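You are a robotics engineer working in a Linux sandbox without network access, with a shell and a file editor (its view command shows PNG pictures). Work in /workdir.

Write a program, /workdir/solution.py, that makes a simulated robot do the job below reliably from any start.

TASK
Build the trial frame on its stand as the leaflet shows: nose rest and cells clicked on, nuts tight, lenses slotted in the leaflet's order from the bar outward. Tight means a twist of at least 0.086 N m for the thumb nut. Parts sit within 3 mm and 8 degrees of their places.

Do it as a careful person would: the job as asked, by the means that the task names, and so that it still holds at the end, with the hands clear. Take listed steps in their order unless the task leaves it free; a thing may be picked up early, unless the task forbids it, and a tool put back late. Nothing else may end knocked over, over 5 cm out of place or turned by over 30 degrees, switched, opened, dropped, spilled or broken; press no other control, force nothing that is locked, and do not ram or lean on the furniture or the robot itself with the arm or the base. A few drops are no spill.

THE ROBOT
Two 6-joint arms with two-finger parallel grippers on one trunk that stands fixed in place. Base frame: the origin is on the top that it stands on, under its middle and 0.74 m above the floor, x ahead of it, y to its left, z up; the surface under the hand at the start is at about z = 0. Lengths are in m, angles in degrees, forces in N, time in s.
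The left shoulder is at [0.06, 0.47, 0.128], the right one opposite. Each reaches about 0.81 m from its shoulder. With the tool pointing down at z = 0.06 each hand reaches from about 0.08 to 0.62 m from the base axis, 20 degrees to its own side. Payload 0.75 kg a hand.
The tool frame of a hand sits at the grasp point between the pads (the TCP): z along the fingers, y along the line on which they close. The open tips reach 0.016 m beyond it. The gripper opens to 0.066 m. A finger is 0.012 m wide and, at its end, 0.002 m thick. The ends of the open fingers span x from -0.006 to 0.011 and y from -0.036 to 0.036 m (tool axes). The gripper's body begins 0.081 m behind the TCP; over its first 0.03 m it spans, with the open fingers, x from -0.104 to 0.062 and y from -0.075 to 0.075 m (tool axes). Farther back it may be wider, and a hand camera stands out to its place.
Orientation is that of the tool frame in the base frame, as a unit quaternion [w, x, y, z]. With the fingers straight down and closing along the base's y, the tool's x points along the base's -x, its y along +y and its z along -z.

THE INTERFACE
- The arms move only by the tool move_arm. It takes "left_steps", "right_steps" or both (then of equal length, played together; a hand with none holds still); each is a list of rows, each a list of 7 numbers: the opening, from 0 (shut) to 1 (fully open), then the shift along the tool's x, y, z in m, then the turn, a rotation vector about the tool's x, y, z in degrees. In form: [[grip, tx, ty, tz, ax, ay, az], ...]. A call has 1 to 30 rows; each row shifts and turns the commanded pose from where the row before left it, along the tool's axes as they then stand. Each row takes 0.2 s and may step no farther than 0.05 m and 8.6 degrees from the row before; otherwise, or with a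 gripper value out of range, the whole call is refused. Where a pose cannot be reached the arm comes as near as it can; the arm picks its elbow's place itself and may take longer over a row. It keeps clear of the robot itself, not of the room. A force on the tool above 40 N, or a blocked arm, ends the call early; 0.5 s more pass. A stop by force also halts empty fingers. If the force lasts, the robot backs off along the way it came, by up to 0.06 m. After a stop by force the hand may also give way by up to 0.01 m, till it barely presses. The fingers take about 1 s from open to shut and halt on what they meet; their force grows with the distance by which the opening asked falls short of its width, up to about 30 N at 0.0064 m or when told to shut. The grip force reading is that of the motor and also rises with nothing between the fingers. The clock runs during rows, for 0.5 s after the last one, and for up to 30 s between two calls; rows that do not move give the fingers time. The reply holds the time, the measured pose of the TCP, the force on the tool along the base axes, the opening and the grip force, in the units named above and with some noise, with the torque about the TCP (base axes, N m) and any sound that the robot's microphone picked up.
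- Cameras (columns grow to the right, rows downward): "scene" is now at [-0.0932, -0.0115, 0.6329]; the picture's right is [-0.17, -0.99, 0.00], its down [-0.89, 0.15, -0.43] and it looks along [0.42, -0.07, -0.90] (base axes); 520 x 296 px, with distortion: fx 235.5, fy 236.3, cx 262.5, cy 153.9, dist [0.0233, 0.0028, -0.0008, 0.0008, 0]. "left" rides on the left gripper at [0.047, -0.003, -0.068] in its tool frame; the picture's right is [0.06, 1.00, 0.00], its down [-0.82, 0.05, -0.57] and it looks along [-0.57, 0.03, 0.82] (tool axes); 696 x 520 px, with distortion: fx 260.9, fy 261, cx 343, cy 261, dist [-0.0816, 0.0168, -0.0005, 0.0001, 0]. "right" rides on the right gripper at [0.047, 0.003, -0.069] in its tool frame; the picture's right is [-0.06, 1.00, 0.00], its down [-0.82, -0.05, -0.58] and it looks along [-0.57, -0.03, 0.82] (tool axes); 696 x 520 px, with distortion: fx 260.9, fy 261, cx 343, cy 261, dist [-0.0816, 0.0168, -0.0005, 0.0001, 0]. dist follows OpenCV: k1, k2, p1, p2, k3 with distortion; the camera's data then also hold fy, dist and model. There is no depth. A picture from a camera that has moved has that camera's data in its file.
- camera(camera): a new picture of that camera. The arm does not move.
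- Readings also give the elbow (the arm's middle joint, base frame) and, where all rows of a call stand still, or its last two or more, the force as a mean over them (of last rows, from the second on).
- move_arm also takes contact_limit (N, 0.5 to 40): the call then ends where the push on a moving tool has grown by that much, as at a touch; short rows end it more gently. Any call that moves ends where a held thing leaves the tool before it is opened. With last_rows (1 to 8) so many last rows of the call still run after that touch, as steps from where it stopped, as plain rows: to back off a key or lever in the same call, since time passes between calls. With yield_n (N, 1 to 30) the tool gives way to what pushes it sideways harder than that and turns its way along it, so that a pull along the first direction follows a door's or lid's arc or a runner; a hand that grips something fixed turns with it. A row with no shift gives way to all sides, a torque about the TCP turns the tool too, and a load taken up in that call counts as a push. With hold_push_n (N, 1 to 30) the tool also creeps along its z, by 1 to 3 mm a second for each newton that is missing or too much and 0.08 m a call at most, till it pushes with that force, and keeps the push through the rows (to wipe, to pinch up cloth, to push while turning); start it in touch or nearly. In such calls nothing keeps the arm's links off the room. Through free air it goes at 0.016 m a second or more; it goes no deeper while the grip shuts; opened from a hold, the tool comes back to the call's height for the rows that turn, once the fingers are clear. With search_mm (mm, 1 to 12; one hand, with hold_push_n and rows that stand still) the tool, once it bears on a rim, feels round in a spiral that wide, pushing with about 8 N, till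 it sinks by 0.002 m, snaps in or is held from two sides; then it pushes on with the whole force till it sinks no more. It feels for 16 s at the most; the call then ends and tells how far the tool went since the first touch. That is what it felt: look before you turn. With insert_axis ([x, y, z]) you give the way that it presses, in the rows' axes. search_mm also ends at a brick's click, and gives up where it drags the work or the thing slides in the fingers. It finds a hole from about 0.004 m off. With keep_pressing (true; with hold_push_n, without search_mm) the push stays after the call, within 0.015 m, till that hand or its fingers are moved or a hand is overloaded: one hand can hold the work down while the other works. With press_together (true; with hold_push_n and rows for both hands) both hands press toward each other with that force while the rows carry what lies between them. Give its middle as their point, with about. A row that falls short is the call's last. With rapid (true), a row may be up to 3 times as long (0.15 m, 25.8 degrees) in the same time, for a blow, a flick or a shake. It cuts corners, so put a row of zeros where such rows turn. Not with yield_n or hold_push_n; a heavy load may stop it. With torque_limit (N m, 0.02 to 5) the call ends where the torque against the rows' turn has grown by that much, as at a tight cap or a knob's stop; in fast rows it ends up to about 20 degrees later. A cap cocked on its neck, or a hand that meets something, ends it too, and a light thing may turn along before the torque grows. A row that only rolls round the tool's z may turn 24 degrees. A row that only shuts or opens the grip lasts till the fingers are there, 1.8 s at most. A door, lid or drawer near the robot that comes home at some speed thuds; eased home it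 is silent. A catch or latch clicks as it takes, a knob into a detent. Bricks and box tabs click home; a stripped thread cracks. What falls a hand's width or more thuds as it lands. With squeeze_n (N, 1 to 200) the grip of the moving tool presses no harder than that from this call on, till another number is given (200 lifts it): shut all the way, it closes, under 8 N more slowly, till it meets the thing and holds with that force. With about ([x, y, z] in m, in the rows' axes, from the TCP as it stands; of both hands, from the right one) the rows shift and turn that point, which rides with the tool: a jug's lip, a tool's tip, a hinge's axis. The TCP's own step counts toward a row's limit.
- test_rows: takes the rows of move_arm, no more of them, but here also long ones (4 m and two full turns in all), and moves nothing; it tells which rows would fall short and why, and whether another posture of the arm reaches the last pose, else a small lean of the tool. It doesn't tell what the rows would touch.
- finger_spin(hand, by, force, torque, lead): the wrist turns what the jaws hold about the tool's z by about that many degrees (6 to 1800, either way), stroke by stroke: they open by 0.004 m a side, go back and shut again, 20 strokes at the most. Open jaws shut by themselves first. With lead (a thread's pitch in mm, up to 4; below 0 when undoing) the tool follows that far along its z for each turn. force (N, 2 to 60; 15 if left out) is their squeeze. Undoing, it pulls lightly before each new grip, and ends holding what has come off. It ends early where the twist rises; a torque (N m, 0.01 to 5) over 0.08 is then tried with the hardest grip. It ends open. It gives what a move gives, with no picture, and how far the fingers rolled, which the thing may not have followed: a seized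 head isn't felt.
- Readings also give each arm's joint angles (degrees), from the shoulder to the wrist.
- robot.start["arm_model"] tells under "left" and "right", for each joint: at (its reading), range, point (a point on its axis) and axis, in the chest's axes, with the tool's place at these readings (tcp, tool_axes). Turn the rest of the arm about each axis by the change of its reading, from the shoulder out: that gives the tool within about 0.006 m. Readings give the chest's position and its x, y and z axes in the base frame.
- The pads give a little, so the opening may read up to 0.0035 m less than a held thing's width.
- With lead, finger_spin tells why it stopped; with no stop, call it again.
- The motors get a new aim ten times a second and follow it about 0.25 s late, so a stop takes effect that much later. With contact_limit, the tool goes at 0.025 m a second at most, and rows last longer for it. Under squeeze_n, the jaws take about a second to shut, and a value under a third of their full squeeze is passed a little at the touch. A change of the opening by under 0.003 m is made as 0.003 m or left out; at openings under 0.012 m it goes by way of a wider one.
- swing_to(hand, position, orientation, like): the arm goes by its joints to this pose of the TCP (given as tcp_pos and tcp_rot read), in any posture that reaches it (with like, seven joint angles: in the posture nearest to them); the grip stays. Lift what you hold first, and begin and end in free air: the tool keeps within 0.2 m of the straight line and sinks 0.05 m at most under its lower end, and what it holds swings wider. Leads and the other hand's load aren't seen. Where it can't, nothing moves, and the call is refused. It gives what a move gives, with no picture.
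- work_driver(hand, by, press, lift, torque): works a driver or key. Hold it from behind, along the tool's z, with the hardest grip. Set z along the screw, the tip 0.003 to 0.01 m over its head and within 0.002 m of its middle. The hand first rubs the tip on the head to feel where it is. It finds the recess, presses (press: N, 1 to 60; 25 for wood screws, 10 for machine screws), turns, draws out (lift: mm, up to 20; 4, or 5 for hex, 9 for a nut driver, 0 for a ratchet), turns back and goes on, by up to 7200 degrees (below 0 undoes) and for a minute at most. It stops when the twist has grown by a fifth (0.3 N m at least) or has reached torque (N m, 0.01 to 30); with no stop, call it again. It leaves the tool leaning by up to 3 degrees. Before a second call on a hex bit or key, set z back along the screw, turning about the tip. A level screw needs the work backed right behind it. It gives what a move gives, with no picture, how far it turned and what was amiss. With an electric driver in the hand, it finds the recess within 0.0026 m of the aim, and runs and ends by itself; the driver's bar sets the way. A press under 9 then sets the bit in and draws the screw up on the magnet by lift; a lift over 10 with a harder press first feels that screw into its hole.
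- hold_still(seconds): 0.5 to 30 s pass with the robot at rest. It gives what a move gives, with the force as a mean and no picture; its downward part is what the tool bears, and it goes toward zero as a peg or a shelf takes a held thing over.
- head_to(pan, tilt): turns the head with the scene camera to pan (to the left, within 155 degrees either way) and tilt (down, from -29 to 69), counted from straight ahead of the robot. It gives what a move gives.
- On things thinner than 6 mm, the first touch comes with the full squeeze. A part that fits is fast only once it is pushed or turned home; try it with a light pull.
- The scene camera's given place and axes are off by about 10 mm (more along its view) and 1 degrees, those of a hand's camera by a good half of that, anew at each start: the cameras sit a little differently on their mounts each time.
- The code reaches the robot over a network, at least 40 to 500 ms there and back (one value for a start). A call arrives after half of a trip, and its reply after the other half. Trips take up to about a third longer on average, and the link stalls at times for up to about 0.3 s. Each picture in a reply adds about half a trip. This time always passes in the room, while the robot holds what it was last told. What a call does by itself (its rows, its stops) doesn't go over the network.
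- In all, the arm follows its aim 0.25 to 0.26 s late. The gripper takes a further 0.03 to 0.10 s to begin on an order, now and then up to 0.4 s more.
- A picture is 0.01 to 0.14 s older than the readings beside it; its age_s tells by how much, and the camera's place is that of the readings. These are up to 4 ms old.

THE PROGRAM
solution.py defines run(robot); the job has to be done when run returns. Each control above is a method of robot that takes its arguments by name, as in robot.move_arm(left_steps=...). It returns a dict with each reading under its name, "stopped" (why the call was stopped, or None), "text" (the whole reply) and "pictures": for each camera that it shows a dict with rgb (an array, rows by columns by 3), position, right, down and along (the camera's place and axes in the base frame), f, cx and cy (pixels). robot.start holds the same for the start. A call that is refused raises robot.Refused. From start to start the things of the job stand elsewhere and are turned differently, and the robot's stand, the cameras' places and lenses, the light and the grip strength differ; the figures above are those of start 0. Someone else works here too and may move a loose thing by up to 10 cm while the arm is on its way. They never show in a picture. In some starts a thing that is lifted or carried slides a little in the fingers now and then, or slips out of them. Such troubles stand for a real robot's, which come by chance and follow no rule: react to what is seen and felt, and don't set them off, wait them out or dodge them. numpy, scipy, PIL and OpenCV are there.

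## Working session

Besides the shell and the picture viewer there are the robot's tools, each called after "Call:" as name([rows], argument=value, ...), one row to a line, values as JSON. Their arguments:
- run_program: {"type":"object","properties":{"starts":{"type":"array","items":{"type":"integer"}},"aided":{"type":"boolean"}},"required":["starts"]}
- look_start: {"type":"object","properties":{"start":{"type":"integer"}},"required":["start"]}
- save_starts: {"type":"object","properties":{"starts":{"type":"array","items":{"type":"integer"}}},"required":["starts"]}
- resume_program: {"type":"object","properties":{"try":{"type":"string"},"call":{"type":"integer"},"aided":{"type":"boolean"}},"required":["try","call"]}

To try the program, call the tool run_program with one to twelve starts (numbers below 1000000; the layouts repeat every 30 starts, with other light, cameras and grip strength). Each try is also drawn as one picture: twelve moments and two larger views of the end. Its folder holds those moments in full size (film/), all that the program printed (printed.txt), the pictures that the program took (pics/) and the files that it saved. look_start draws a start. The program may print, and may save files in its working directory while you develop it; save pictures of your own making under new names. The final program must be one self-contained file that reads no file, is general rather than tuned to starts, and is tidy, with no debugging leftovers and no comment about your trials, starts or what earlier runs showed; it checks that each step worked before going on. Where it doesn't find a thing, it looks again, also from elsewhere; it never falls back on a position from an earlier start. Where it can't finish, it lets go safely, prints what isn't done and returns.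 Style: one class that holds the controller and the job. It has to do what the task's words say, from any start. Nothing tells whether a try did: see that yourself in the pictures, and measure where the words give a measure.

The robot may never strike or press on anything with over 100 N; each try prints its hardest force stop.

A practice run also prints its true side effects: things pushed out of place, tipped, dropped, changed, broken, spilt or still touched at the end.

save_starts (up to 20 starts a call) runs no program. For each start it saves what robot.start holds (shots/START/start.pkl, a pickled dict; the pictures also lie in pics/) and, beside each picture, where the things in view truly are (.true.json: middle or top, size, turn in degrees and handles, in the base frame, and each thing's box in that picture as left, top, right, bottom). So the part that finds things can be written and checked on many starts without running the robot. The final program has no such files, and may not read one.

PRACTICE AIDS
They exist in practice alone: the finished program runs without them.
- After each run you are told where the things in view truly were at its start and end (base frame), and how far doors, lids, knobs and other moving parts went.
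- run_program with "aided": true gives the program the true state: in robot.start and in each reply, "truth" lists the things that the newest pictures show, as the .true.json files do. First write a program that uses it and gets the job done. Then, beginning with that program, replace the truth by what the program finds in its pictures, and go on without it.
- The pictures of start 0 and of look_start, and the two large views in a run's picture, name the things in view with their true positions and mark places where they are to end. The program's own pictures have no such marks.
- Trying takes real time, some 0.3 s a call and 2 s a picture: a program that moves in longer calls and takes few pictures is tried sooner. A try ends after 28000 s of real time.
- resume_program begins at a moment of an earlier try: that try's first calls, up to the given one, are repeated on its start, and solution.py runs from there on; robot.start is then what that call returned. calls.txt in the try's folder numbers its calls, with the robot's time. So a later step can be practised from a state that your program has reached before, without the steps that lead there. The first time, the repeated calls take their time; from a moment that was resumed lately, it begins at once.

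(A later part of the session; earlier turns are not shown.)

```bash
cd /workdir && cat src/e_things.py src/h_travel.py && sed -n 1,104p src/b_models.py | cut -c1-170
```

```text
# ---------------------------------------------------------------------------
# The job, as the leaflet shows it.
# ---------------------------------------------------------------------------

SHAPES = {'stand': make_shape(stand_solids()), 'parts board': make_shape(parts_board_solids()),
          'lens board': make_shape(lens_board_solids()), 'bar': make_shape(bar_solids()),
          'nose rest': make_shape(nose_rest_solids()), 'cell': make_shape(cell_solids()),
          'side arm': make_shape(side_arm_solids()), 'nut': make_shape(nut_solids())}
# Material and half size of the three flat things that the parts stand on.
PLATES = {'stand': ('teal', (91.7, 79.7)), 'parts board': ('wood', (99.8, 99.8)),
          'lens board': ('wood', (99.8, 99.8))}
# Lenses from the bar outward, for the cells on the left and on the right as seen from the front.
LENS_ORDER = {-1: ('red', 'yellow', 'green'), 1: ('black', 'blue', 'white')}
SLOTS = -12.4, -19.4, -26.4
SHAPES.update({colour + ' lens': make_shape(lens_solids(colour)) for side in LENS_ORDER.values() for colour in side})
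# Where the parts are kept: the board and the poses on it.
HOMES = {'bar': ('lens board', [pose((0, 62, 32))]), 'nose rest': ('parts board', [pose((66, -72, 54.3))]),
         'cell': ('parts board', [pose((55, 12, 70)), pose((55, 78, 70))]),
         'side arm': ('parts board', [pose((-42, -65, 43)), pose((-80, -65, 43))]),
         'nut': ('parts board', [pose((2, -75, PLATE_TOP)), pose((2, -35, PLATE_TOP))])}
HOMES['lens'] = 'lens board', [pose((x, y, 27.3)) for x in (-62, 0, 62) for y in (-8, -68)]
# The directions of each kind of part that can point up when it lies loose.
RESTS = {'bar': [EZ, EY], 'nut': [EZ, -EZ, EY], 'lens': [EY, (0.95, 0, -0.31), (-0.95, 0, -0.31)],
         'nose rest': [(0, -0.94, -0.35), (0, 0.9, 0.44), (-0.99, 0, -0.11), (0.99, 0, -0.11)],
         'cell': [EY, (0, 0.85, -0.53), (0, -0.96, 0.28), EZ, (0.91, 0.05, -0.4), (-0.91, 0.05, -0.4)],
         'side arm': [(0, 0.21, 0.98), EX, -EX, -EZ]}
# Those of them in which it is safe to lay the part down for a new grip.
STEADY = {'bar': RESTS['bar'], 'nut': RESTS['nut'], 'lens': [], 'nose rest': RESTS['nose rest'],
          'cell': RESTS['cell'][:3], 'side arm': RESTS['side arm'][:3]}
# Where each kind of part may be pinched: the middle between the fingers, the closing axis, the width and a cost.
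PINCHES = {
    'bar': [((x, 0, -4), EY, 9.8, abs(x) / 2) for x in (0, -15, 15, -30, 30, -52, 52)]
           + [((x, 0, -5.9), EZ, 11.8, 15) for x in (-32, 32)],
    'nose rest': [((x, 0, -1.5), EY, 16.7, abs(x)) for x in (0, -2.5, 2.5)]
                 + [((0, y, 1), EX, 11.8, 5 + abs(y)) for y in (0, -3, 3)] + [((0, 0, 9.5), EX, 10.3, 15)]
                 + [((x, 13, -34), EY, 13.3, 8) for x in (-6, 6)]
                 + [((0, 7.65, -19), EY, 3.3, 12), ((0, 7.65, -19), EX, 5.8, 12), ((0, 13, -38.5), EX, 21.5, 20)],
    'cell': [((0, 0, -1.5), EY, 16.7, 0), ((0, 0, -1), EX, 15.6, 10), ((0, -20, -56), EX, 16.4, 25)]
            + [((0, y, -37), EX, 46.4, 0) for y in (-9, -22)]
            + [((x, -18.5, -39), EY, 25.6, 10) for x in (-20, 20)]
            + [(rot((0, a, 0)) @ (0, -5.5, -19.7) - 35.7 * EZ, rot((0, a, 0)) @ EZ, 7.2, 30)
               for a in (-138, -42, 42, 138)],
    'side arm': [((0, y, 5.5), EX, 8.8, abs(y - 55) / 3) for y in (35, 55, 90)]
                + [((0, y, 4.9), EZ, 9.4, abs(y - 60) / 3) for y in (35, 60, 88)],
    'nut': [((0, 0, 8.5), EX, 15.6, 0), ((0, 0, 8.5), EY, 15.6, 2), ((0, 0, 5), EX, 15.6, 5), ((0, 0, 6), EZ, 12, 20)],
    'lens': [((0, 0, 38), EY, 2.7, 0), ((0, 0, 26), EY, 2.7, 10), ((0, 0, -13), EY, 2.7, 20)]
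            + [((x, 0, 0), EY, 2.7, 25) for x in (-16, 16)] + [((0, y, 0), EX, 37.7, 10) for y in (-3, 3)]}
# The point of the tool that goes to a pinch's middle, and the middle of the shut fingers' end.
BITE, TIP = np.array([3.2, 0, 12]), np.array([3.4, 0, 16])


def seat_of(entry, keys, tops, play, behind=0, drop=0, catch=4.5, left=0, stray=3.3, heed=(1, 1, 1)):
    """How a kind of part goes in.

    entry: the height at which it meets its seat; keys: its points that have to be in line by then;
    tops: where it can be pressed; play: how it may lie once it is in; behind: how far behind the seat
    it comes down at first; drop: the most that it may be dropped; catch: how high it may stay when
    lowered; left: how high it stays till it is fastened; stray: how far aside it can be set right
    on the spot; heed: how much its turn about each axis counts.
    """
    return SimpleNamespace(entry=entry, keys=np.array(keys, float), tops=np.array(tops, float), play=play,
                           behind=behind, drop=drop, catch=catch, left=left, stray=stray, heed=heed)


SEATS = {
    'bar': seat_of(10, [(-70, 0, -12), (70, 0, -12)], [(-55, 0, 0), (55, 0, 0)], (0.6, 0.4, 0.3, 1, 0.2, 0.3),
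                   catch=3.5, stray=7, heed=(0.4, 1, 1)),
    'nose rest': seat_of(11, [(-6, 0, -11), (6, 0, -11)], [(0, 0, 11.8)], (1, 0.4, 0.4, 1, 1, 1), 6, left=1),
    'cell': seat_of(11, [(-8, 0, -11), (8, 0, -11)], [(0, 0, 4)], (1, 0.4, 0.4, 1, 1, 1), -7, left=1),
    'side arm': seat_of(11, [(0, 0, 0), (0, 80, 0)], [(0, 28, 9.6)], (0.6, 0.6, 0.3, 0.4, 1, 0.6)),
    'nut': seat_of(10, [(0, 0, 0)], [(0, 0, 12)], (0.4, 0.4, 1.5, 2, 2, 0.1), left=4.2, heed=(1, 1, 0)),
    'lens': seat_of(15.5, [(-17, 0, 0), (17, 0, 0)], [(0, 0, 40.6)], (0.8, 0.6, 0.4, 1.5, 3, 1.5), -7,
                    drop=10, catch=1.6, heed=(1, 0, 1))}
CLIPS = 'nose rest', 'cell'
FASTENED = *CLIPS, 'nut'
MOST_STEPS = 30
# Where a part is aimed beside its seat, after it has not gone in so many times.
DITHER = [(0, 0), (0, 0), (1.3, 0), (-1.3, 0), (0, 0.9), (0, -0.9)]
# How a hand may be turned over the frame (heading, slant, cost): any way, or closing across the bar or along it.
ANY_WAY = [(heading, 0, 0) for heading in range(0, 360, 20)]
ACROSS = [(heading, 0, 30 * abs(math.sin(heading * RAD))) for heading in range(0, 360, 15)]
ALONG = [(heading, slant, 0) for heading in (-90, 90) for slant in (0, 8, 16, 24)]
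# Where a nut that stays on top of its stud is tried next.
PROBES = [(0, 2.2), (0, -2.2), (1.8, 0), (-1.8, 0), (0, 0)]
# A nut's width, its way down for each degree, and the degrees that it turns freely before it nears the side arm.
NUT_WIDTH, NUT_LEAD, NUT_RUN = 15.6, 0.7 / 360, 2110
# The twist that makes a nut tight, and what the wrist's own friction adds to its reading.
TIGHT, WRIST_FRICTION = 0.086, 0.024
# The leaflet is a card that leans back from its lower edge; all else on the bench is lower than the ceiling.
LEAFLET_LEAN, LEAFLET_HALF, LEAFLET_HEIGHT = 27, 214, 300
LEAFLET_DRAWINGS = [(153, 38), (25, 42), (-128, 42)] + [(y, z) for y in (153, 52, -50, -151) for z in (124, 212)]
CEILING = 118
# Where the hands pass a part, how far from it the taking hand starts, and the least cost of changing the hold.
MEETING, STAND_OFF, PASSING = (230, 0, 180), 90, 70
# The merit from which a part counts as seen, in the open and among the others on the frame.
PLAIN, FAINT = 0.3, 0.2
# How far a part is looked for around its pose, and how it may shift in the fingers on the way.
LEEWAY = {'loose': (6, 6, 1.5, 4, 4, 10), 'held': (4, 1, 4, 3, 15, 3), 'placed': (2, 2, 3, 3, 3, 3),
          'edge on': (0.7, 0.3, 3, 1, 2, 1)}
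CARRIED = (0.4, 0.1, 0.8, 0.3, 1.5, 0.3)
# Nuts and side arms turn less than that: these shares of the leeway count for their turns.
STAUNCH = {('nut', 'held'): (0.1, 0.1, 0.1), ('nut', 'loose'): (0.15, 0.15, 1), ('nut', 'unseen'): (0.15, 0.15, 1),
           ('side arm', 'held'): (0.3, 0.15, 0.3)}


def leaflet_pose(view):
    """The pose of the leaflet's lower edge, found by its dark drawings on light paper; None if not in view."""
    around = [(-15, 0), (15, 0), (0, -6), (-45, 6), (45, 6), (0, -28)]
    spots = carry(turn_y(LEAFLET_LEAN), [(0, y + dy, z + dz) for y, z in LEAFLET_DRAWINGS for dy, dz in around])
    feet = level_grid(np.arange(340, 640, 5.0), np.arange(-220, 320, 5.0), 0).reshape(-1, 1, 3)
    light, found = np.log(cv2.GaussianBlur(view.grey, (0, 0), 1.5) + 10), []
    for yaw in range(-30, 31, 2):
        pixels = pixels_of(view, feet + spots @ rot((0, 0, yaw)).T)
        level, clear = (sample(image, pixels).reshape(len(feet), -1, 6) for image in (light, view.clear))
        contrast = np.minimum(level[..., 3:].min(2) - level[..., :3].max(2), level[..., 3:].min(2) - level.max(2) + 0.4)
        score = np.mean(ramp(contrast, 0, 0.35) * clear.min(2), 1)
        found.append((score.max(), yaw, score.argmax()))
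    score, yaw, k = max(found)
    return turn_z(yaw, feet[k, 0]) if score > 0.35 else None


@functools.cache
def grasps_of(model, kind):
    """The ways to hold a kind of part: poses of the tool in its frame, at every slant about each closing axis."""
    grasps = []
    for (middle, axis, width, cost), slant, flip in itertools.product(PINCHES[kind], range(0, 360, 15), (1, -1)):
        y, z = flip * axis, rot(slant * axis) @ (EX if axis[1] else EY)
        tool = pose(middle, np.c_[np.cross(y, z), y, z]) @ pose(-BITE)
        if hand_clearance(carry(inv(tool), SHAPES[model].cloud), width + 1.4, width + 8) > 0.2:
            grasps.append(Node(tool=tool, width=width, cost=cost))
    return grasps


def turns_of(kind):
    """The turns that leave a kind of part as it was."""
    return [turn_z(angle) for angle in range(0, 180 if kind == 'nut' else 1, 30)]


@functools.cache
def hands_apart(giver, taker):
    """The least room between a hand that holds a part and one that comes along its own axis to take it."""
    if giver.tool[:3, 2] @ taker.tool[:3, 2] > 0.55:
        return 0.0
    least = 8.0
    for back in (0, 10, 25, 50):
        relative = inv(giver.tool) @ taker.tool @ pose((0, 0, -back))
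        least = min(least, hand_clearance(carry(relative, hand_cloud(taker.width + 12)), giver.width, giver.width + 8, 8))
        if least > 0:
            least = min(least, hand_clearance(carry(inv(relative), hand_cloud(giver.width)), taker.width, taker.width + 12, 8))
        if least <= 0:
            break
    return least


@functools.cache
def rests_for(model, kind, grasp):
    """The resting poses in which a part can be laid on the bench, or taken from it, with a grasp."""
    rests = [resting_pose(SHAPES[model], unit(up)) for up in STEADY[kind]]
    return {k: rest for k, rest in enumerate(rests) if (rest @ grasp.tool)[2, 2] < -0.6
            and abs((rest @ grasp.tool)[2, 1]) < 0.2 and carry(rest @ grasp.tool, hand_hull(grasp.width + 12))[:, 2].min() > 0.6}

    # -- Getting about ---------------------------------------------------------------------------

    def extent(self, arm):
        """Points that span a hand and its load, in the tool's frame."""
        back = inv(self.place_of(arm))
        return np.vstack([hand_hull(max(arm.opening, 66 * arm.grip))]
                         + [carry(back @ self.place_of(thing), thing.shape.hull) for thing in self.riders(arm)])

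    def balls(self, arm, q):
        balls = arm_balls(arm.name, q, arm.errors)
        if arm.load:
            hull = arm.load.shape.hull
            points = carry(links(arm.name, q, arm.errors)[-1] @ arm.load.local, hull[::1 + len(hull) // 12])
            balls = np.vstack([balls, np.c_[points, np.full(len(points), 10)]])
        return balls

    def room_gap(self, balls):
        """How far balls are from the leaflet and the head's mast."""
        local = carry(inv(self.leaflet @ turn_y(LEAFLET_LEAN)), balls[:, :3])
        nearest = np.clip(local, (0, -LEAFLET_HALF, 0), (150, LEAFLET_HALF, LEAFLET_HEIGHT))
        return min((np.linalg.norm(local - nearest, axis=1) - balls[:, 3]).min(), ball_gap(balls, MAST_BALLS))

    def hand_gap(self, arm, q, opening):
        """The same for an arm in a posture; where it is close, the hand's true shape counts."""
        balls = arm_balls(arm.name, q, arm.errors)
        free = self.room_gap(balls)
        if -25 < free < 15:
            cloud = carry(links(arm.name, q, arm.errors)[-1], hand_cloud(opening))
            balls = np.vstack([balls[:-len(HAND_BALLS)], np.c_[cloud, np.full(len(cloud), 8)]])
            free = max(free, min(15, self.room_gap(balls)))
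        return free

    def rise(self, arm, q):
        """The joint path on which a hand goes straight up from q till it is above all that is on the bench."""
        tool = links(arm.name, q, arm.errors)[-1]
        need = CEILING - carry(tool, self.extent(arm))[:, 2].min()
        heights = np.linspace(0, need, 2 + int(need / 10))[1:] if need > 0 else []
        return [q] + [self.posture(arm, lifted(tool, z)) for z in heights]

    def crossing(self, arm, start, end, tuck, swing):
        """A joint path that stays above the bench; on the way the arm is tucked in and swung out by some degrees."""
        path, extent = [], self.extent(arm)
        for share in np.linspace(0, 1, 2 + int((np.abs(end - start).max() + 2 * max(tuck, swing)) / 3)):
            along = ramp(share, 0.2, 0.8) if swing else share
            away = ramp(min(share, 1 - share), 0, 0.2) if swing else math.sin(math.pi * share)
            q = np.clip(start + along * (end - start) + away * np.array([-swing, -tuck, 0.7 * tuck, 0, 0, 0]), LOWEST, HIGHEST)
            while carry(links(arm.name, q, arm.errors)[-1], extent)[:, 2].min() < CEILING - 5 and q[1] > LOWEST[1]:
                q[1] -= 0.5
            path.append(q)
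        return path

    def route(self, arm, q):
        """A path to q that is clear of the room and the other arm, or None."""
        up, down = self.rise(arm, arm.q), self.rise(arm, q)[::-1]
        other = self.balls(self.other(arm), self.other(arm).q)

        def gaps(path):
            return np.array([(self.room_gap(b), ball_gap(b, other)) for b in (self.balls(arm, p) for p in path)])

        least = np.minimum((20, 25), gaps([up[-1], down[0]]).min(0) - 3)
        if gaps(down)[:, 1].min() < 15:
            return None
        for tuck, swing in (0, 0), (12, 0), (25, 0), (45, 0), (0, 15), (15, 15), (30, 30), (30, 60):
            across = self.crossing(arm, up[-1], down[0], tuck, swing)
            if np.all(gaps(across) > least):
                return up + across + down
        return None

    def check(self, arm, stopped):
        if stopped:
            raise Setback(f'the {arm.name} arm was stopped: {stopped}')

    def follow(self, arm, path, pace=32.0):
        self.check(arm, self.move(arm, path, pace))

    def get_free(self, arm):
        """If an arm's commanded pose is in doubt, take it up into free air and set that anew."""
        if not arm.sure:
            arm.aim = arm.q if arm.aim is None else arm.aim
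            path = self.rise(arm, arm.q)
            if len(path) > 1:
                self.move(arm, path, 20, learn=False)
            with contextlib.suppress(Setback):
                self.anchor(arm)

    def travel(self, arm, q, beside=False):
        """Take an arm to a posture over the top of things; the other arm makes way if it has to."""
        self.get_free(arm)
        other, path = self.other(arm), self.route(arm, q)
        crowded = path is None or ball_gap(self.balls(arm, q), self.balls(other, other.q)) < 90
        if crowded and not beside and np.abs(other.q - PARKED)[:5].max() > 5:
            self.park(other)
            path = self.route(arm, q)
        if path is None:
            raise Setback(f'the {arm.name} arm has no clear way')
        self.follow(arm, path)

    def park(self, arm):
        parked = np.r_[PARKED[:5], np.clip(arm.q[5], -90, 90)]
        self.get_free(arm)
        self.follow(arm, self.route(arm, parked) or self.rise(arm, arm.q) + [parked])

    def viewpoint(self, arm, target, distance, tilts=(0, 12, 24, 36), headings=range(-180, 180, 30), near=None):
        """The handiest posture from which an arm's camera sees a point, with a cost; None if there is none."""
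        found, near = [], arm.q if near is None else near
        for tilt, heading in itertools.product(tilts, headings):
            axes = rot((0, 0, heading)) @ rot((0, 9 - tilt, 0)) @ DOWN
            tool, sight = pose(target - axes @ (distance * SIGHT + arm.mount[:3, 3]), axes), axes @ SIGHT
            too_low = max(0, CEILING - 15 - carry(tool, self.extent(arm))[:, 2].min())
            q = joints_for(arm.name, pose(too_low * sight / sight[2]) @ tool, arm.errors)
            if slack(q) > 3:
                found.append((3 * abs(tilt - tilts[0]) + 0.3 * np.abs(q - near).sum(), tilt, heading, q))
        for cost, _, _, q in sorted(found):
            if self.room_gap(self.balls(arm, q)) > 20:
                return cost, q
        return None
# ---------------------------------------------------------------------------
# The things of the job. In each, x runs along the bar, z is up and the front
# is toward -y, as they stand in the finished frame.
# ---------------------------------------------------------------------------

PLATE_TOP = 8


def moved(solids, by):
    return [s + np.array(by, float) for s in solids]


def wall(span, foot, top, heights, axis=0):
    """A wall drawn out along an axis that narrows from its foot to its top."""
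    low, knee, high = heights
    return prism([(foot[0], low), (foot[1], low), (foot[1], knee), (top[1], high),
                  (top[0], high), (foot[0], knee)], span, axis)


def stand_solids():
    side = wall((60.3, 78.3), (5.5, 8.4), (6.6, 8.4), (64, 70, 72))
    front = [box((60.3, 81.6), (-8.4, 8.4), (8, 64)), *mirrored([side], 1),
             wall((-8.4, 8.4), (78.7, 81.6), (79.7, 81.6), (64, 70, 72), 1)]
    rear = [box((-7.8, 7.8), (-4.9, 4.9), (8, 76.3)),
            *mirrored([wall((-4.9, 4.9), (5.2, 7.8), (6.1, 7.8), (76.3, 80.5, 82.3), 1)])]
    return {'teal': [plate(91.7, 79.7, 9.8, 8)]
            + mirrored(moved(front, (0, -30, 0)) + moved(rear, (70, 50, 0)))}


def parts_board_solids():
    posts = [box((48.2, 61.8), (y - 4.7, y + 4.7), (8, 70)) for y in (12, 78)]
    posts.append(box((60.2, 71.8), (-76.7, -67.3), (8, 54.3)))
    posts += [prism(circle(1.7, (2, y), 8), (8, 12)) for y in (-75, -35)]
    rest = [box((-7.9, 7.9), (75.1, 84.9), (8, 42)), *mirrored([box((5.6, 7.9), (75.1, 84.9), (42, 48))]),
            prism(circle(5.9), (8, 43)), prism(circle(1.7, count=8), (43, 46.5))]
    return {'wood': [plate(99.8, 99.8, 7.7, 8)],
            'steel': posts + moved(rest, (-42, -65, 0)) + moved(rest, (-80, -65, 0))}


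def lens_board_solids():
    holder = mirrored([box((-21.5, 21.5), (2.7, 4.9), (8, 24.2))], 1)
    holder += mirrored([box((20.3, 21.5), (-2.7, 2.7), (8, 24.2))])
    rest = [box((-4.8, 4.8), (-8.4, 8.4), (8, 20)), *mirrored([box((-4.8, 4.8), (6, 8.4), (20, 24))], 1)]
    holders = [s for x in (-62, 0, 62) for y in (-8, -68) for s in moved(holder, (x, y, 0))]
    return {'wood': [plate(99.8, 99.8, 7.7, 8)], 'steel': holders + mirrored(moved(rest, (55, 62, 0)))}


def bar_solids():
    stud = np.vstack([prism(circle(1.9, (70, 0), 16), (0, 8.8)), prism(circle(0.6, (70, 0), 16), (11,))])
    ribs = [box((x - 0.4, x + 0.4), (-4.8, 4.8), (0, 2.2)) for x in (7.9, 21.8, 42)]
    return {'dark': [box((-77.8, 77.8), (-4.9, 4.9), (-11.8, 0))], 'steel': mirrored([stud] + ribs)}


def clip_solids(half):
    return [box((-half, half), (-8.35, 8.35), (0, 4)), *mirrored([box((-half, half), (5.5, 8.35), (-11, 0))], 1)]


def cell_solids():
    jaw = [box((19.9, 22.9), (-31.3, -9), (-45, -33.1))]
    floor = [box((-8.2, 8.2), (-31.3, -9), (-58, -55.2))]
    for y in (-8.9, -15.9, -22.9, -29.9):
        jaw.append(wall((15.5, 19.9), (y - 1.4, y + 1.4), (y - 0.2, y + 0.2), (-45, -33.5, -31.2)))
        floor.append(wall((-6.6, 6.6), (y - 1.4, y + 1.4), (y - 0.2, y + 0.2), (-55.2, -53, -50.5)))
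    hoop = ring(17, 23.3, (-9, -5.7), 1, (0, -35.7)) + [box((-7.8, 7.8), (-9, -5.7), (-14.5, -9))]
    return {'steel': clip_solids(7.8) + hoop + mirrored(jaw) + floor}


def nose_rest_solids():
    pad = carry(pose((5.85, 0, -33.3), (0, -30, 0)), box((-1.3, 1.3), (6.3, 19.6), (-7.6, 7.6)))
    return {'orange': clip_solids(5.9) + [prism(circle(5.15), (4, 11.8))],
            'steel': [box((-2.9, 2.9), (6, 9.3), (-27, -8.6))], 'pale': mirrored([pad])}


def side_arm_solids():
    hook = carry(pose((0, 115.3, -9), (-46.5, 0, 0)), box((-2.85, 2.85), (-23, 23), (-3.8, 3.8)))
    return {'steel': ring(2.8, 6.5, (0, 3), count=16) + [box((-2.4, 2.4), (5, 23.5), (0, 3))],
            'dark': [box((-4.4, 4.4), (22.6, 99), (0.2, 9.6)), hook]}


def nut_solids():
    return {'brass': ring(2.35, 7.8, (3, 12)) + ring(2.35, 5.5, (0, 3))}


def lens_solids(colour):
    return {colour: ring(13.6, 18.85, (-1.35, 1.35), 1, count=32) + [box((-6.7, 6.7), (-1.35, 1.35), (17, 40.6))]}


def finger_solids():
    """The finger on the +y side of a shut hand, in the tool's frame."""
    def piece(*outline):
        return np.array([(x, y, z) for x, z in outline for y in (
            0.111 * (16 - z) - 0.33, np.interp(z, (-42, -35.5, 16), (25.5, 21.7, 1.7)))])

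    bulge = [(19.43 + 7.75 * math.cos(a * RAD), -49.63 + 7.75 * math.sin(a * RAD))
             for a in (45, 25, 5, -15, -35, -55, -72)]
    front, back = [(8.23, 16), (11.93, -1), (19.42, -35.5)], [(-1.47, 16), (-7.97, -1), (-21.1, -35.5)]
    hole = [(2.07, -1), (8.58, -35.5), (9.89, -42.4), (18.86, -51.9), (20.2, -52.6), (17.63, -54.7),
            (-18.45, -54.7), (-11.1, -35.5)]
    neck, heel, toe = (18.9, -38), (-19.5, -58.1), (18.85, -58.1)
    return [piece(*front[:2], *back[:2]), piece(*front[1:], *hole[:2]), piece(front[2], neck, *hole[1:3]),
            piece(neck, *bulge[:4], *hole[2:4]), piece(*bulge[3:], toe, *hole[3:5]), piece(toe, *hole[4:6]),
            piece(toe, heel, *hole[5:7]), piece(*back[1:], hole[0], hole[7]),
            piece(back[2], (-26.1, -48.6), (-26.9, -52), (-26.7, -54.6), heel, *hole[6:]),
            box((-19.5, 18.85), (7.9, 25.5), (-70.15, -58.1))]
```

```bash
cd /workdir && cat src/c_vision.py && cat x_log.py my/vw.py my/ed.py ev.sh c.sh
```

```text
# ---------------------------------------------------------------------------
# Pictures, and the fitting of shapes to the edges seen in them.
# ---------------------------------------------------------------------------

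# Direction of each paint in the plane of log colour ratios, the leeway of that
# direction, and the least and most strength of the colour.
PAINTS = {'teal': (161, 14, 0.22, 9), 'wood': (9, 14, 0.16, 0.85), 'orange': (-7, 12, 0.6, 9),
          'brass': (17, 9, 0.72, 9), 'red': (-25, 16, 0.35, 9), 'blue': (186, 13, 0.3, 9),
          'yellow': (16, 9, 0.72, 9), 'green': (110, 38, 0.17, 9)}


def ramp(x, low, high):
    return np.clip((x - low) / (high - low), 0, 1)


def colour_ratios(image):
    r, g, b = np.moveaxis(np.log(image + 8), -1, 0)
    return r - b, g - (r + b) / 2


def grey_level(rgb):
    """The colour that the grey bench top has in a picture."""
    pixels = cv2.resize(np.float32(rgb), None, fx=0.25, fy=0.25, interpolation=cv2.INTER_AREA).reshape(-1, 3)
    warm, green = colour_ratios(pixels)
    lit, middle = pixels.mean(1) > 60, (0.0, 0.04)
    for reach in (0.25, 0.15, 0.08):
        near = lit & (np.hypot(warm - middle[0], green - middle[1]) < reach)
        if near.sum() < 50:
            return np.full(3, 140.0)
        middle = np.median(warm[near]), np.median(green[near])
    return np.median(pixels[near], 0)


def make_view(picture, white):
    """A picture of a hand camera, with the maps that the fitting needs."""
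    raw = cv2.GaussianBlur(np.float32(picture['rgb']), (0, 0), 0.6)
    image = raw * np.float32(130 / white)
    grey = image.mean(2, keepdims=True)
    vivid = grey + 1.6 * (image - grey)
    warm, green = colour_ratios(image)
    return SimpleNamespace(
        focal=np.array([picture['f'], picture.get('fy', picture['f'])]),
        centre=np.array([picture['cx'], picture['cy']]), dist=np.array(picture.get('dist', np.zeros(5)), float),
        size=np.array(image.shape[1::-1]), grey=grey[..., 0], paints={}, pose=np.eye(4),
        slope_x=cv2.Scharr(vivid, -1, 1, 0, scale=1 / 32), slope_y=cv2.Scharr(vivid, -1, 0, 1, scale=1 / 32),
        hue=np.degrees(np.arctan2(green, warm)), strength=np.hypot(warm, green),
        glare=ramp(raw[..., 0], 238, 250) * ramp(raw[..., 1], 205, 230), clear=np.ones(raw.shape[:2], np.float32))


def paint(view, name):
    """For each pixel, how well it agrees with a material (0 to 1)."""
    if name not in view.paints:
        if name in PAINTS:
            hue, leeway, least, most = PAINTS[name]
            leeway = leeway + 20 * ramp(view.grey, 24, 10)
            out = (ramp(np.abs(wrap(view.hue - hue)), 1.5 * leeway, 0.7 * leeway)
                   * ramp(view.strength, 0.6 * least, 1.2 * least) * ramp(view.strength, 1.2 * most, 0.9 * most))
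        elif name in ('dark', 'black'):
            out = ramp(view.grey, 105, 65) * ramp(view.strength, 0.6, 0.35)
        elif name in ('pale', 'white'):
            out = ramp(view.grey, 50, 90) * ramp(view.strength, 0.42, 0.25)
        else:
            out = ramp(view.strength, 0.7, 0.3)
        view.paints[name] = np.float32(np.maximum(out, 0.8 * view.glare) if name in ('brass', 'steel') else out)
    return view.paints[name]


def project(view, points):
    """Pixels of points that are given in the camera's frame."""
    z = np.maximum(points[..., 2], 5.0)
    x, y = np.clip(points[..., 0] / z, -3, 3), np.clip(points[..., 1] / z, -3, 3)
    k1, k2, p1, p2, k3 = view.dist
    r2 = x * x + y * y
    gain = 1 + r2 * (k1 + r2 * (k2 + r2 * k3))
    return np.stack([x * gain + 2 * p1 * x * y + p2 * (r2 + 2 * x * x),
                     y * gain + 2 * p2 * x * y + p1 * (r2 + 2 * y * y)], -1) * view.focal + view.centre


def pixels_of(view, points):
    """Pixels of points that are given in the room's frame."""
    return project(view, carry(inv(view.pose), points))


def sample(image, pixels):
    """Values of a map at pixels; they are zero beyond its border."""
    if pixels.size == 0:
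        return np.zeros(pixels.shape[:-1] + image.shape[2:], np.float32)
    flat = np.ascontiguousarray(pixels, np.float32).reshape(-1, pixels.shape[-2], 2)
    return cv2.remap(image, flat, None, cv2.INTER_LINEAR).reshape(pixels.shape[:-1] + image.shape[2:])


def mask_out(view, solids):
    """Mark as not clear the picture's border and what convex solids (in the camera's frame) cover."""
    mask = np.ones(view.grey.shape, np.uint8)
    mask[1:-1, 1:-1] = 0
    for corners in solids:
        points = np.vstack([t * corners[:, None] + (1 - t) * corners for t in (0.25, 0.5)]).reshape(-1, 3)
        points = points[points[:, 2] > 5]
        if len(points) > 2:
            cv2.fillConvexPoly(mask, cv2.convexHull(project(view, points).round().astype(np.int32)), 1)
    view.clear = np.float32(1 - cv2.dilate(mask, np.ones((5, 5))))


def outline(view, shape, place, others=(), step=3.0):
    """The edge points of a shape that a view should show; all places are in the camera's frame."""
    eye = inv(place)[:3, 3]
    sight = eye - shape.point
    front1, front2 = np.sum(shape.n1 * sight, 1) > 0, np.sum(shape.n2 * sight, 1) > 0
    rim = front1 ^ front2
    k = np.flatnonzero(rim | (front1 & front2 & ~shape.smooth))
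    seen = carry(place, shape.point[k])
    pixel = project(view, seen)
    along = (project(view, seen + 0.1 * shape.tangent[k] @ place[:3, :3].T) - pixel) * 10
    keep = ((shape.rank[k] < np.linalg.norm(along, axis=1) * shape.length[k] / step)
            & (sample(view.clear, pixel) > 0.5) & (seen[:, 2] > 15))
    for other, where in [(shape, place), *others]:
        back = inv(where)
        keep[keep] = ~hidden_by(other, back[:3, 3], carry(back, seen[keep]))
    k, seen, pixel = k[keep], seen[keep], pixel[keep]
    normal = unit(along[keep])[:, ::-1] * (1, -1)
    inward = project(view, seen + 0.1 * shape.inward[k] @ place[:3, :3].T) - pixel
    normal *= np.where(np.sum(normal * inward, 1) > 0, -1, 1)[:, None]
    # How the points move across their edges when the shape moves along and about its own axes.
    slope = np.stack([np.sum((project(view, seen + 0.05 * axis) - pixel) * normal, 1) * 20
                      for axis in place[:3, :3].T], 1)
    return SimpleNamespace(pixel=pixel, normal=normal, rim=rim[k], material=shape.material[k], point=shape.point[k],
                           jacobian=np.c_[slope, np.cross(shape.point[k], slope) * RAD])


def find_edges(view, line, reach, count=5):
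    """Look across each point of an outline for the strongest steps; gives their offsets and weights."""
    step = 0.5 if reach < 12 else 1.0
    s = np.arange(-reach - step, reach + 1.5 * step, step)
    n = np.float32(line.normal[:, None])
    at = line.pixel[:, None] + s[None, :, None] * n
    gx, gy = sample(view.slope_x, at), sample(view.slope_y, at)
    across = np.sum((gx * n[..., :1] + gy * n[..., 1:]) ** 2, 2)
    askew = np.sum(gx ** 2 + gy ** 2, 2) - across
    size = np.sqrt(across)
    left, mid, right, at = size[:, :-2], size[:, 1:-1], size[:, 2:], at[:, 1:-1]
    contrast = np.sqrt(np.maximum(across - 2 * askew, 0))[:, 1:-1] / (sample(view.grey, at) + 50)
    weight = contrast ** 2 / (contrast ** 2 + 0.045 ** 2) * ((mid >= left) & (mid > right))
    weight *= sample(view.clear, at) > 0.5
    for m in np.unique(line.material):
        rows = line.material == m
        inner = sample(paint(view, MATERIALS[m]), at[rows] - 1.6 * n[rows])
        outer = sample(paint(view, MATERIALS[m]), at[rows] + 1.6 * n[rows])
        weight[rows] *= 0.08 + 0.92 * np.where(line.rim[rows, None], inner, np.sqrt(inner * outer))
    offset = s[1:-1] + step * np.clip((left - right) / (2 * (left + right - 2 * mid) - 1e-6), -0.5, 0.5)
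    best = np.argsort(-weight, 1)[:, :count]
    return np.take_along_axis(offset, best, 1), np.take_along_axis(weight, best, 1)


def borne_out(offset, weight, shift, blur):
    """For each edge point, how well an edge in the picture bears it out (0 to 1)."""
    return (weight * np.exp(-0.5 * ((offset - shift[..., None]) / blur) ** 2)).max(-1)


def settle(offset, weight, jacobian, x, mean, stiffness, blurs):
    """Move x till the edge points lie on the edges found; gives x and the edges' information."""
    for blur in blurs:
        miss = offset - (jacobian @ x)[:, None]
        share = weight * np.exp(-0.5 * (miss / blur) ** 2)
        share /= (share.sum(1, keepdims=True) + 0.15) * max(1.2, blur) ** 2
        information = jacobian.T @ (jacobian * share.sum(1)[:, None])
        force = jacobian.T @ np.sum(share * miss, 1) - stiffness @ (x - mean)
        x = x + np.linalg.solve(information + stiffness, force)
    return x, information


def align(sights, shape, prior, cov, leeway=12):
    """Fit a shape to the edges in one or more views, near a pose in the room with a covariance.

    Each sight is a view with the other shapes that may hide it there. The leeway bounds the search,
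    in pixels. Gives the pose, the edges' information and pull there, and the share of them that was seen.
    """
    stiffness, place, reach = np.linalg.inv(cov), prior, None
    for turn in range(7):
        lines = [outline(view, shape, inv(view.pose) @ place, others) for view, others in sights]
        jacobian = np.vstack([line.jacobian for line in lines])
        if len(jacobian) < 12:
            return SimpleNamespace(place=prior, support=0.0, count=0, reach=0)
        if reach is None:
            doubt = np.linalg.inv(stiffness + jacobian.T @ jacobian * 2 / (len(jacobian) * leeway ** 2))
            widest = reach = np.clip(3 * np.sqrt(np.sum(jacobian @ doubt * jacobian, 1).mean()), 4, 45)
        found = [find_edges(view, line, reach) for (view, _), line in zip(sights, lines) if len(line.pixel)]
        offset, weight = (np.vstack(column) for column in zip(*found))
        mean, blurs = twist(inv(place) @ prior), np.geomspace(max(1.3, reach / 6), max(0.9, reach / 16), 6)
        starts = np.zeros((1, 6))
        if turn == 0 and reach > 5:
            starts = np.random.default_rng(0).normal(size=(int(40 * reach), 6)) @ np.linalg.cholesky(doubt).T
            starts[0] = 0
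            few = slice(None, None, 1 + len(jacobian) // 120)
            scores = borne_out(offset[few], weight[few], starts @ jacobian[few].T, blurs[0]).sum(1)
            starts = starts[np.argsort(-scores)[:6]]
        fits = [settle(offset, weight, jacobian, x, mean, stiffness, blurs) for x in starts]
        scores = [borne_out(offset, weight, jacobian @ x, blurs[-1]).sum()
                  - 0.5 * (x - mean) @ stiffness @ (x - mean) for x, _ in fits]
        x, information = fits[int(np.argmax(scores))]
        place = stepped(place, x)
        if reach <= 4 and np.abs(jacobian @ x).mean() < 0.5:
            break
        reach = max(4, reach / 3)
    seen = borne_out(offset, weight, jacobian @ x, 1.0)
    rim = np.concatenate([line.rim for line in lines])
    return SimpleNamespace(place=place, information=information, pull=stiffness @ (x - mean), lines=lines,
                           count=len(seen), seen=seen, reach=widest, prior=prior,
                           support=np.average(seen, weights=np.where(rim, 1, 0.4)))


def level_grid(xs, ys, z):
    return np.stack(np.broadcast_arrays(xs[None, :], ys[:, None], z), -1)


def peaks(score, count, apart):
    """Rows and columns of the highest spots of a map that lie some way apart."""
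    top = score >= cv2.dilate(score, np.ones((2 * apart + 1,) * 2, np.uint8))
    rows, columns = np.nonzero(top & (score > 0))
    best = np.argsort(-score[rows, columns])[:count]
    return list(zip(rows[best], columns[best]))


def plate_spots(view, material, half, count):
    """Poses at which a flat rectangle of a material may lie on the bench."""
    cell = 4.0
    xs, ys = np.arange(-20, 620, cell), np.arange(-520, 520, cell)
    pixels = pixels_of(view, level_grid(xs, ys, 8))
    clear = sample(view.clear, pixels)
    evidence = sample(paint(view, material), pixels) * clear
    near = np.arange(-42, 43) * cell
    yaws = np.arange(0, 90 if half[0] == half[1] else 180, 5)
    scores = []
    for yaw in yaws:
        out = (np.abs(level_grid(near, near, 0) @ rot((0, 0, yaw)))[..., :2] - half).max(-1)
        inside, around = np.float32(out < 0), np.float32((out > 2) & (out < 18))
        scores.append(cv2.filter2D(evidence - 0.35 * clear, -1, inside, borderType=cv2.BORDER_CONSTANT)
                      - 1.5 * cv2.filter2D(evidence, -1, around, borderType=cv2.BORDER_CONSTANT))
    score = np.max(scores, 0) * np.float32(cell ** 2 / (4 * half[0] * half[1])) - np.float32(0.12)
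    return [pose((xs[c], ys[r], 0), (0, 0, yaws[np.argmax([s[r, c] for s in scores])]))
            for r, c in peaks(score, count, 25)]


def upright_support(fit):
    """The share of a plate's posts and holders that a fit bears out."""
    upright = np.concatenate([line.point[:, 2] > 12 for line in fit.lines])
    return fit.seen[upright].sum() / (upright.sum() + 20)


def edge_maps(view, known):
    """How strong the edges of a view are in eight directions, apart from those along known outlines."""
    mask = np.zeros(view.grey.shape, np.uint8)
    for line in known:
        mask[tuple(line.pixel.round().astype(int).T[::-1])] = 1
    fresh = view.clear * (1 - 0.8 * cv2.dilate(mask, np.ones((3, 3))))
    xx, xy, yy = (np.sum(a * b, 2) / (view.grey + 50) ** 2 for a, b in (
        (view.slope_x, view.slope_x), (view.slope_x, view.slope_y), (view.slope_y, view.slope_y)))
    maps = []
    for k in range(8):
        c, s = math.cos(k * math.pi / 8), math.sin(k * math.pi / 8)
        contrast = np.maximum(5 * (c * c * xx + 2 * c * s * xy + s * s * yy) - 4 * (xx + yy), 0)
        maps.append(cv2.GaussianBlur(np.float32(contrast / (contrast + 0.06 ** 2) * fresh), (0, 0), 1.0))
    return maps


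def top_outline(shape, rest, count):
    """Some of the level edges that a resting shape shows from above: points, inward directions, materials."""
    point, tangent, inward = carry(rest, shape.point), *(v @ rest[:3, :3].T for v in (shape.tangent, shape.inward))
    up1, up2 = shape.n1 @ rest[2, :3] > 0.05, shape.n2 @ rest[2, :3] > 0.05
    k = np.flatnonzero((up1 ^ up2) & (np.abs(tangent[:, 2]) < 0.6))
    k = k[~hidden_by(shape, carry(inv(rest), 3000 * EZ), shape.point[k])]
    k = k[np.argsort(shape.rank[k] / shape.length[k])[:count]]
    across = unit(np.cross(tangent[k], EZ))
    return point[k], across * np.where(np.sum(across * inward[k], 1) < 0, -1, 1)[:, None], shape.material[k]


def sweep(views, edges, shape, rests, low, high, count):
    """The likeliest poses of a shape that lies on the bench or on a plate, between two corners."""
    cell, layer = 2.0, 4.0
    pad = int(shape.radius / cell) + 3
    xs, ys = (np.arange(a - pad * cell, b + pad * cell, cell) for a, b in zip(low, high))
    middle = np.r_[(low + high) / 2, 0]

    @functools.cache
    def seen_from(level):
        pixels = [pixels_of(view, level_grid(xs, ys, level * layer)) for view in views]
        return pixels, 255 / np.maximum(sum(sample(view.clear, p) for view, p in zip(views, pixels)), 1)

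    @functools.cache
    def evidence(level, channel):
        (pixels, scale), total = seen_from(level), 0
        for view, maps, p in zip(views, edges, pixels):
            if isinstance(channel, str):
                total += sample(paint(view, channel) * view.clear, p)
            else:
                dx, dy = np.diff(pixels_of(view, [middle, middle + rot((0, 0, 22.5 * channel)) @ EY]), axis=0)[0]
                total += sample(maps[round(math.atan2(dx, -dy) * 8 / math.pi) % 8], p)
        return np.uint16(total * scale)

    def mean_over(points, channels):
        total = np.zeros((len(ys) - 2 * pad, len(xs) - 2 * pad), np.uint16)
        for (x, y, level), channel in zip((points / (cell, cell, layer)).round().astype(int).tolist(), channels):
            total += evidence(level, channel)[pad + y:y - pad, pad + x:x - pad]
        return total * np.float32(1 / 255 / len(points))

    found = []
    for rest in rests:
        point, inward, material = top_outline(shape, rest, 70)
        for yaw, level in itertools.product(np.linspace(0, 360, int(1.3 * shape.radius), False), (0, PLATE_TOP)):
            turn = turn_z(yaw, (0, 0, level))
            at, towards = carry(turn, point), inward @ turn[:3, :3].T
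            channels = np.round(np.arctan2(towards[:, 1], towards[:, 0]) * 8 / math.pi).astype(int) % 8
            score = (mean_over(at, channels.tolist())
                     * mean_over((at + 1.5 * towards)[::3], [MATERIALS[m] for m in material[::3]]))
            found += [(score[r, c], pose((xs[c + pad], ys[r + pad], 0)) @ turn @ rest) for r, c in peaks(score, 3, 5)]
    best = []
    for _, place in sorted(found, key=lambda f: -f[0]):
        near = [b for b in best if np.linalg.norm(carry(b, shape.middle) - carry(place, shape.middle)) < 12]
        if len(near) < 6 and all(np.linalg.norm(gap(b, place)[3:]) > 25 for b in near):
            best.append(place)
        if len(best) == count:
            break
    return best


def merit(fit):
    """A fit's support, marked down where it rests on few edges."""
    return fit.support * fit.count / (fit.count + 15)


import pickle,os,io,time,traceback,re
np.set_printoptions(precision=1,suppress=True,linewidth=190)
class _P(pickle.Pickler):
    def persistent_id(s,o):
        for k,v in SHAPES.items():
            if o is v: return k
        if isinstance(o,SimpleNamespace) and (hasattr(o,'slope_x') or hasattr(o,'planes')): return 'none'
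    def reducer_override(s,o):
        return (SimpleNamespace,(),o.__dict__) if isinstance(o,Node) else NotImplemented
class _U(pickle.Unpickler):
    def persistent_load(s,k): return SHAPES.get(k)
    def find_class(s,m,n): return Node if n in('Node','SimpleNamespace') else super().find_class(m,n)
_SKIP=('robot','logf','shot','now','truth','txt','ncall','depth')
def _dump(B):
    f=io.BytesIO(); _P(f).dump({k:v for k,v in B.__dict__.items() if k not in _SKIP and not callable(v)}); return f.getvalue()
def _s(x):
    if isinstance(x,Node): return x.name if hasattr(x,'name') else f'grasp{carry(x.tool,BITE)}z{x.tool[:3,2]}y{x.tool[:3,1]}'
    if isinstance(x,np.ndarray): return str(twist(x) if x.shape==(4,4) else x)
    if isinstance(x,float): return f'{x:.2f}'
    if isinstance(x,(list,tuple)): return '['+','.join(map(_s,x))+']'
    return '' if callable(x) or isinstance(x,SimpleNamespace) else str(x)
class Logged(FrameBuilder):
    def __init__(s,robot,state=None):
        s.logf=open('log.pkl','wb'); s.txt=open('log.txt','w'); s.shot=s.now=s.ncall=s.depth=0; s.truth=robot.start.get('truth')
        if state is None: super().__init__(robot)
        else: s.trouble=''; s.__dict__.update(_U(io.BytesIO(state)).load()); s.robot=robot; [t.__dict__.setdefault(k,0) for t in s.things for k in 'run pushes reviews impasses fitted askew'.split()]; s.take_readings(robot.start)
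    def note(s,*a): s.txt.write(f'{s.now:6.0f} c{s.ncall} '+' '*s.depth+' '.join(map(_s,a))+'\n'); s.txt.flush()
    def take_readings(s,reply):
        s.now=reply['time']; return super().take_readings(reply)
    def call(s,control,**kw):
        s.ncall+=1; r=super().call(control,**kw)
        extra=[l for l in r.get('text','').split('\n') if l.strip() and not re.match(r'(time|left_|right_|chest|head pan|stops so far|(left|right) joints allow)',l)]
        if extra or r['stopped']: s.note('  >',control,r['stopped'],' | '.join(extra)[:500])
        return r
    def snap(s,arm,picture=None):
        given=picture is not None
        if not given:
            s.ncall+=1; r=s.robot.camera(camera=arm.name); picture=r['pictures'][arm.name]; s.truth=r.get('truth')
        p={k:v for k,v in picture.items() if k!='rgb'}
        p['png']=cv2.imencode('.png',np.uint8(picture['rgb']))[1] if given else None
        s.shot+=not given
        cov=s.cov; s.cov=np.float32(cov); state=_dump(s); s.cov=cov
        pickle.dump(dict(state=state,picture=p,arm=arm.name,truth=s.truth,time=s.now,shot=s.shot,where=[f.name for f in traceback.extract_stack()[-9:-1] if f.name not in('w','look')]),s.logf); s.logf.flush()
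        s.merits=[]
        return super().snap(arm,picture)
    def fit(s,view,thing,*a,**k):
        f=super().fit(view,thing,*a,**k); s.merits.append((thing,f)); return f
    def look(s,arm,*things):
        was={t:inv(s.place_of(arm))@s.place_of(t) for t in s.things if t.state!='unseen'}
        v=super().look(arm,*things); out=[]
        for t in dict.fromkeys(t for t,f in s.merits):
            F=[f for u,f in s.merits if u is t]; d=''
            if t in was and t in v.seen: g=gap(inv(s.place_of(arm))@s.place_of(t)@pose(t.shape.middle),was[t]@pose(t.shape.middle)); d=f' d{np.linalg.norm(g[:3]):.1f}/{np.linalg.norm(g[3:]):.1f}'
            out.append(('' if t in v.seen else '!')+t.name+' '+','.join(f'{merit(f)*100:.0f}' for f in F[:2])+(f'+{len(F)-2}' if len(F)>2 else '')+f' n{F[0].count}'+d)
        s.merits=[]; s.note(f'#{s.shot}',arm.name[0].upper(),'; '.join(out)); return v
    def aside(s,*a):
        r=super().aside(*a); s.note('aside',np.linalg.norm(r,axis=1)); return r
    def plan(s,thing):
        t=time.process_time()
        r=super().plan(thing); s.note('PLAN',thing.name,f'{time.process_time()-t:.1f}s'); return r
    def best_fit(s,views,thing,places,spread):
        f=super().best_fit(views,thing,places,spread)
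        if f and (len(places)>1 or merit(f)>0.3): s.note('best',thing.name,len(places),float(merit(f)),carry(f.place,thing.shape.middle),'up',f.place[2,:3])
        return f
    def take_hold(s,arm,*a):
        try: super().take_hold(arm,*a)
        finally: s.note('opening',float(arm.opening))
    def advance(s,thing):
        os.makedirs('states',exist_ok=True); open(f'states/{s.ncall}.pkl','wb').write(_dump(s))
        if s.now>LIMIT: raise TimeoutError
        try: super().advance(thing)
        except Setback as e:
            if SKIP and ('no way' in str(e) or thing.steps>=SKIP) and thing.kind!='bar':
                s.note('SKIPPED',thing.name,e); s.recover()
                for a in s.arms:
                    if a.load: s.set_aside(a)
                for t in s.parts:
                    if t is thing or t.base is thing or (thing.kind=='side arm' and t.name==thing.name.replace('side arm','nut')): t.done=t.examined=True
            else: raise
def _wrap(name):
    def w(s,*a,**k):
        s.note(name.upper(),*a); s.depth+=1
        try: return getattr(FrameBuilder,name)(s,*a,**k)
        finally: s.depth-=1
    setattr(Logged,name,w)
for _n in 'pick insert hand_over lay_down examine find search recover park lose tighten run_down straighten make_way reseat push_home check_frame survey set_aside review_load'.split():
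    if hasattr(FrameBuilder,_n): _wrap(_n)
LIMIT,SKIP=1e9,0
def run(robot):
    state=open(RESUME,'rb').read() if 'RESUME' in globals() else None
    B=Logged(robot,state)
    try:
        if 'experiment' in globals(): experiment(B)
        elif state is None: B.build()
        else: B.get_bearings=lambda:0; B.build()
    except Exception: B.note(traceback.format_exc()[-600:])
    B.note('END')
import sys; sys.path.insert(0,'/workdir')
from dev import *
import re
FrameBuilder.note=lambda s,*a:None
def views_for(E,shots):
    "replays some shots; gives the last state and the views, tied to a plate"
    V=[]
    for k in shots:
        B,arm=restore(E[k]); v=B.snap(arm,pic(E[k])); seen=B.track_plates(v); p=seen[0] if seen else None
        V.append((v,p and p.name,inv(B.place_of(p))@v.pose))
    for v,n,l in V: v.pose=B.place_of(next((p for p in B.plates if p.name==n),None))@l
    return B,[v for v,_,_ in V]
def shots_after(run,s,word,n=3):
    L=open(folder(run,s)+'/log.txt').read().split('\n'); out=[]
    for i,l in enumerate(L):
        if re.search(word,l): out.append((l.strip(),[int(m[1]) for m in (re.search(r'#(\d+)',x) for x in L[i:]) if m][:n]))
    return out
def sub(f,a,b,n=1):
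    f+='' if '.' in f else '.py'
    p='/workdir/src/'+f if not f.startswith(('x_','t','dev','my/')) else '/workdir/'+f
    s=open(p).read(); assert s.count(a)==n,(f,a,s.count(a)); open(p,'w').write(s.replace(a,b))
def fn(f,name,new):
    "replace a def (method or function) by new text; empty text deletes it"
    import re
    p='/workdir/src/'+f+('' if '.' in f else '.py'); s=open(p).read()
    m=re.search(r'^( *)(@functools.cache\n)?def '+name+r'\(.*?(?=^\1(?:def |# --|@|class |[A-Z_]+ = |# [A-Z])|^def |\Z)',s,re.S|re.M); assert m,(f,name)
    tail=m[0][len(m[0].rstrip('\n')):]
    open(p,'w').write(s[:m.start()]+(new.strip('\n')+tail if new.strip() else '')+s[m.end():])
#!/bin/bash
# ev.sh run start [from to]: one-line event list
./lg.sh $1 $2 $3 $4 | grep -E "^c[0-9]+ +([A-Z_]{4,}|twists|>)|^[A-Za-z]*Error|^ *File" | grep -vE "PLAN|RECOVER|PARK|SEARCH|snap *$|None stops so far|None (left|right) hand out of reach" | sed -E 's/ grasp.*//; s/ ?\[.*//; s/(PICK|INSERT|LAY_DOWN) (l|r)(eft|ight) /\1 \2 /; s/SETBACK the /!/; s/left /L/g; s/right /R/g; s/side arm/arm/; s/nose rest/nose/; s/ lens//; s/EXAMINE/ex/; s/INSERT/ins/; s/PICK/pk/; s/PUSH_HOME/push/; s/RUN_DOWN/run/; s/HAND_OVER/ho/; s/LAY_DOWN/lay/; s/TIGHTEN/tight/; s/STRAIGHTEN/str/; s/(twists [0-9]+).* ([-0-9]+ [-0-9]+ [-0-9]+)$/\1:\2/' | cut -c1-90 | awk '{if($2=="pk"||$2=="ex"||$2=="run"||$2=="tight"||$2=="twists"||$2=="LOSE"||$2=="FIND"){$1=""}; printf "%s;", $0}' | cut -c1-${M:-2500}; echo
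#!/bin/bash
# c.sh run start from to [width]: very compact log
W=${5:-140} ./lg.sh $1 $2 $3 $4 | grep -vE "PLAN|RECOVER|PARK|None stops so far|None (left|right) hand out of reach" | sed -E 's/stand [0-9,]+ n[0-9]+ d[0-4]\.[0-9.\/]+; ?//; s/^c[0-9]+ +(lower|press|aside)/\1/; s/\[0\. 0\. 0\. 0\. 0\. 0\.\] //; s/ -?0\. ?\]/]/g' | awk '/^(lower|press|aside)/{printf "%s; ",$0; next} {print}'
```

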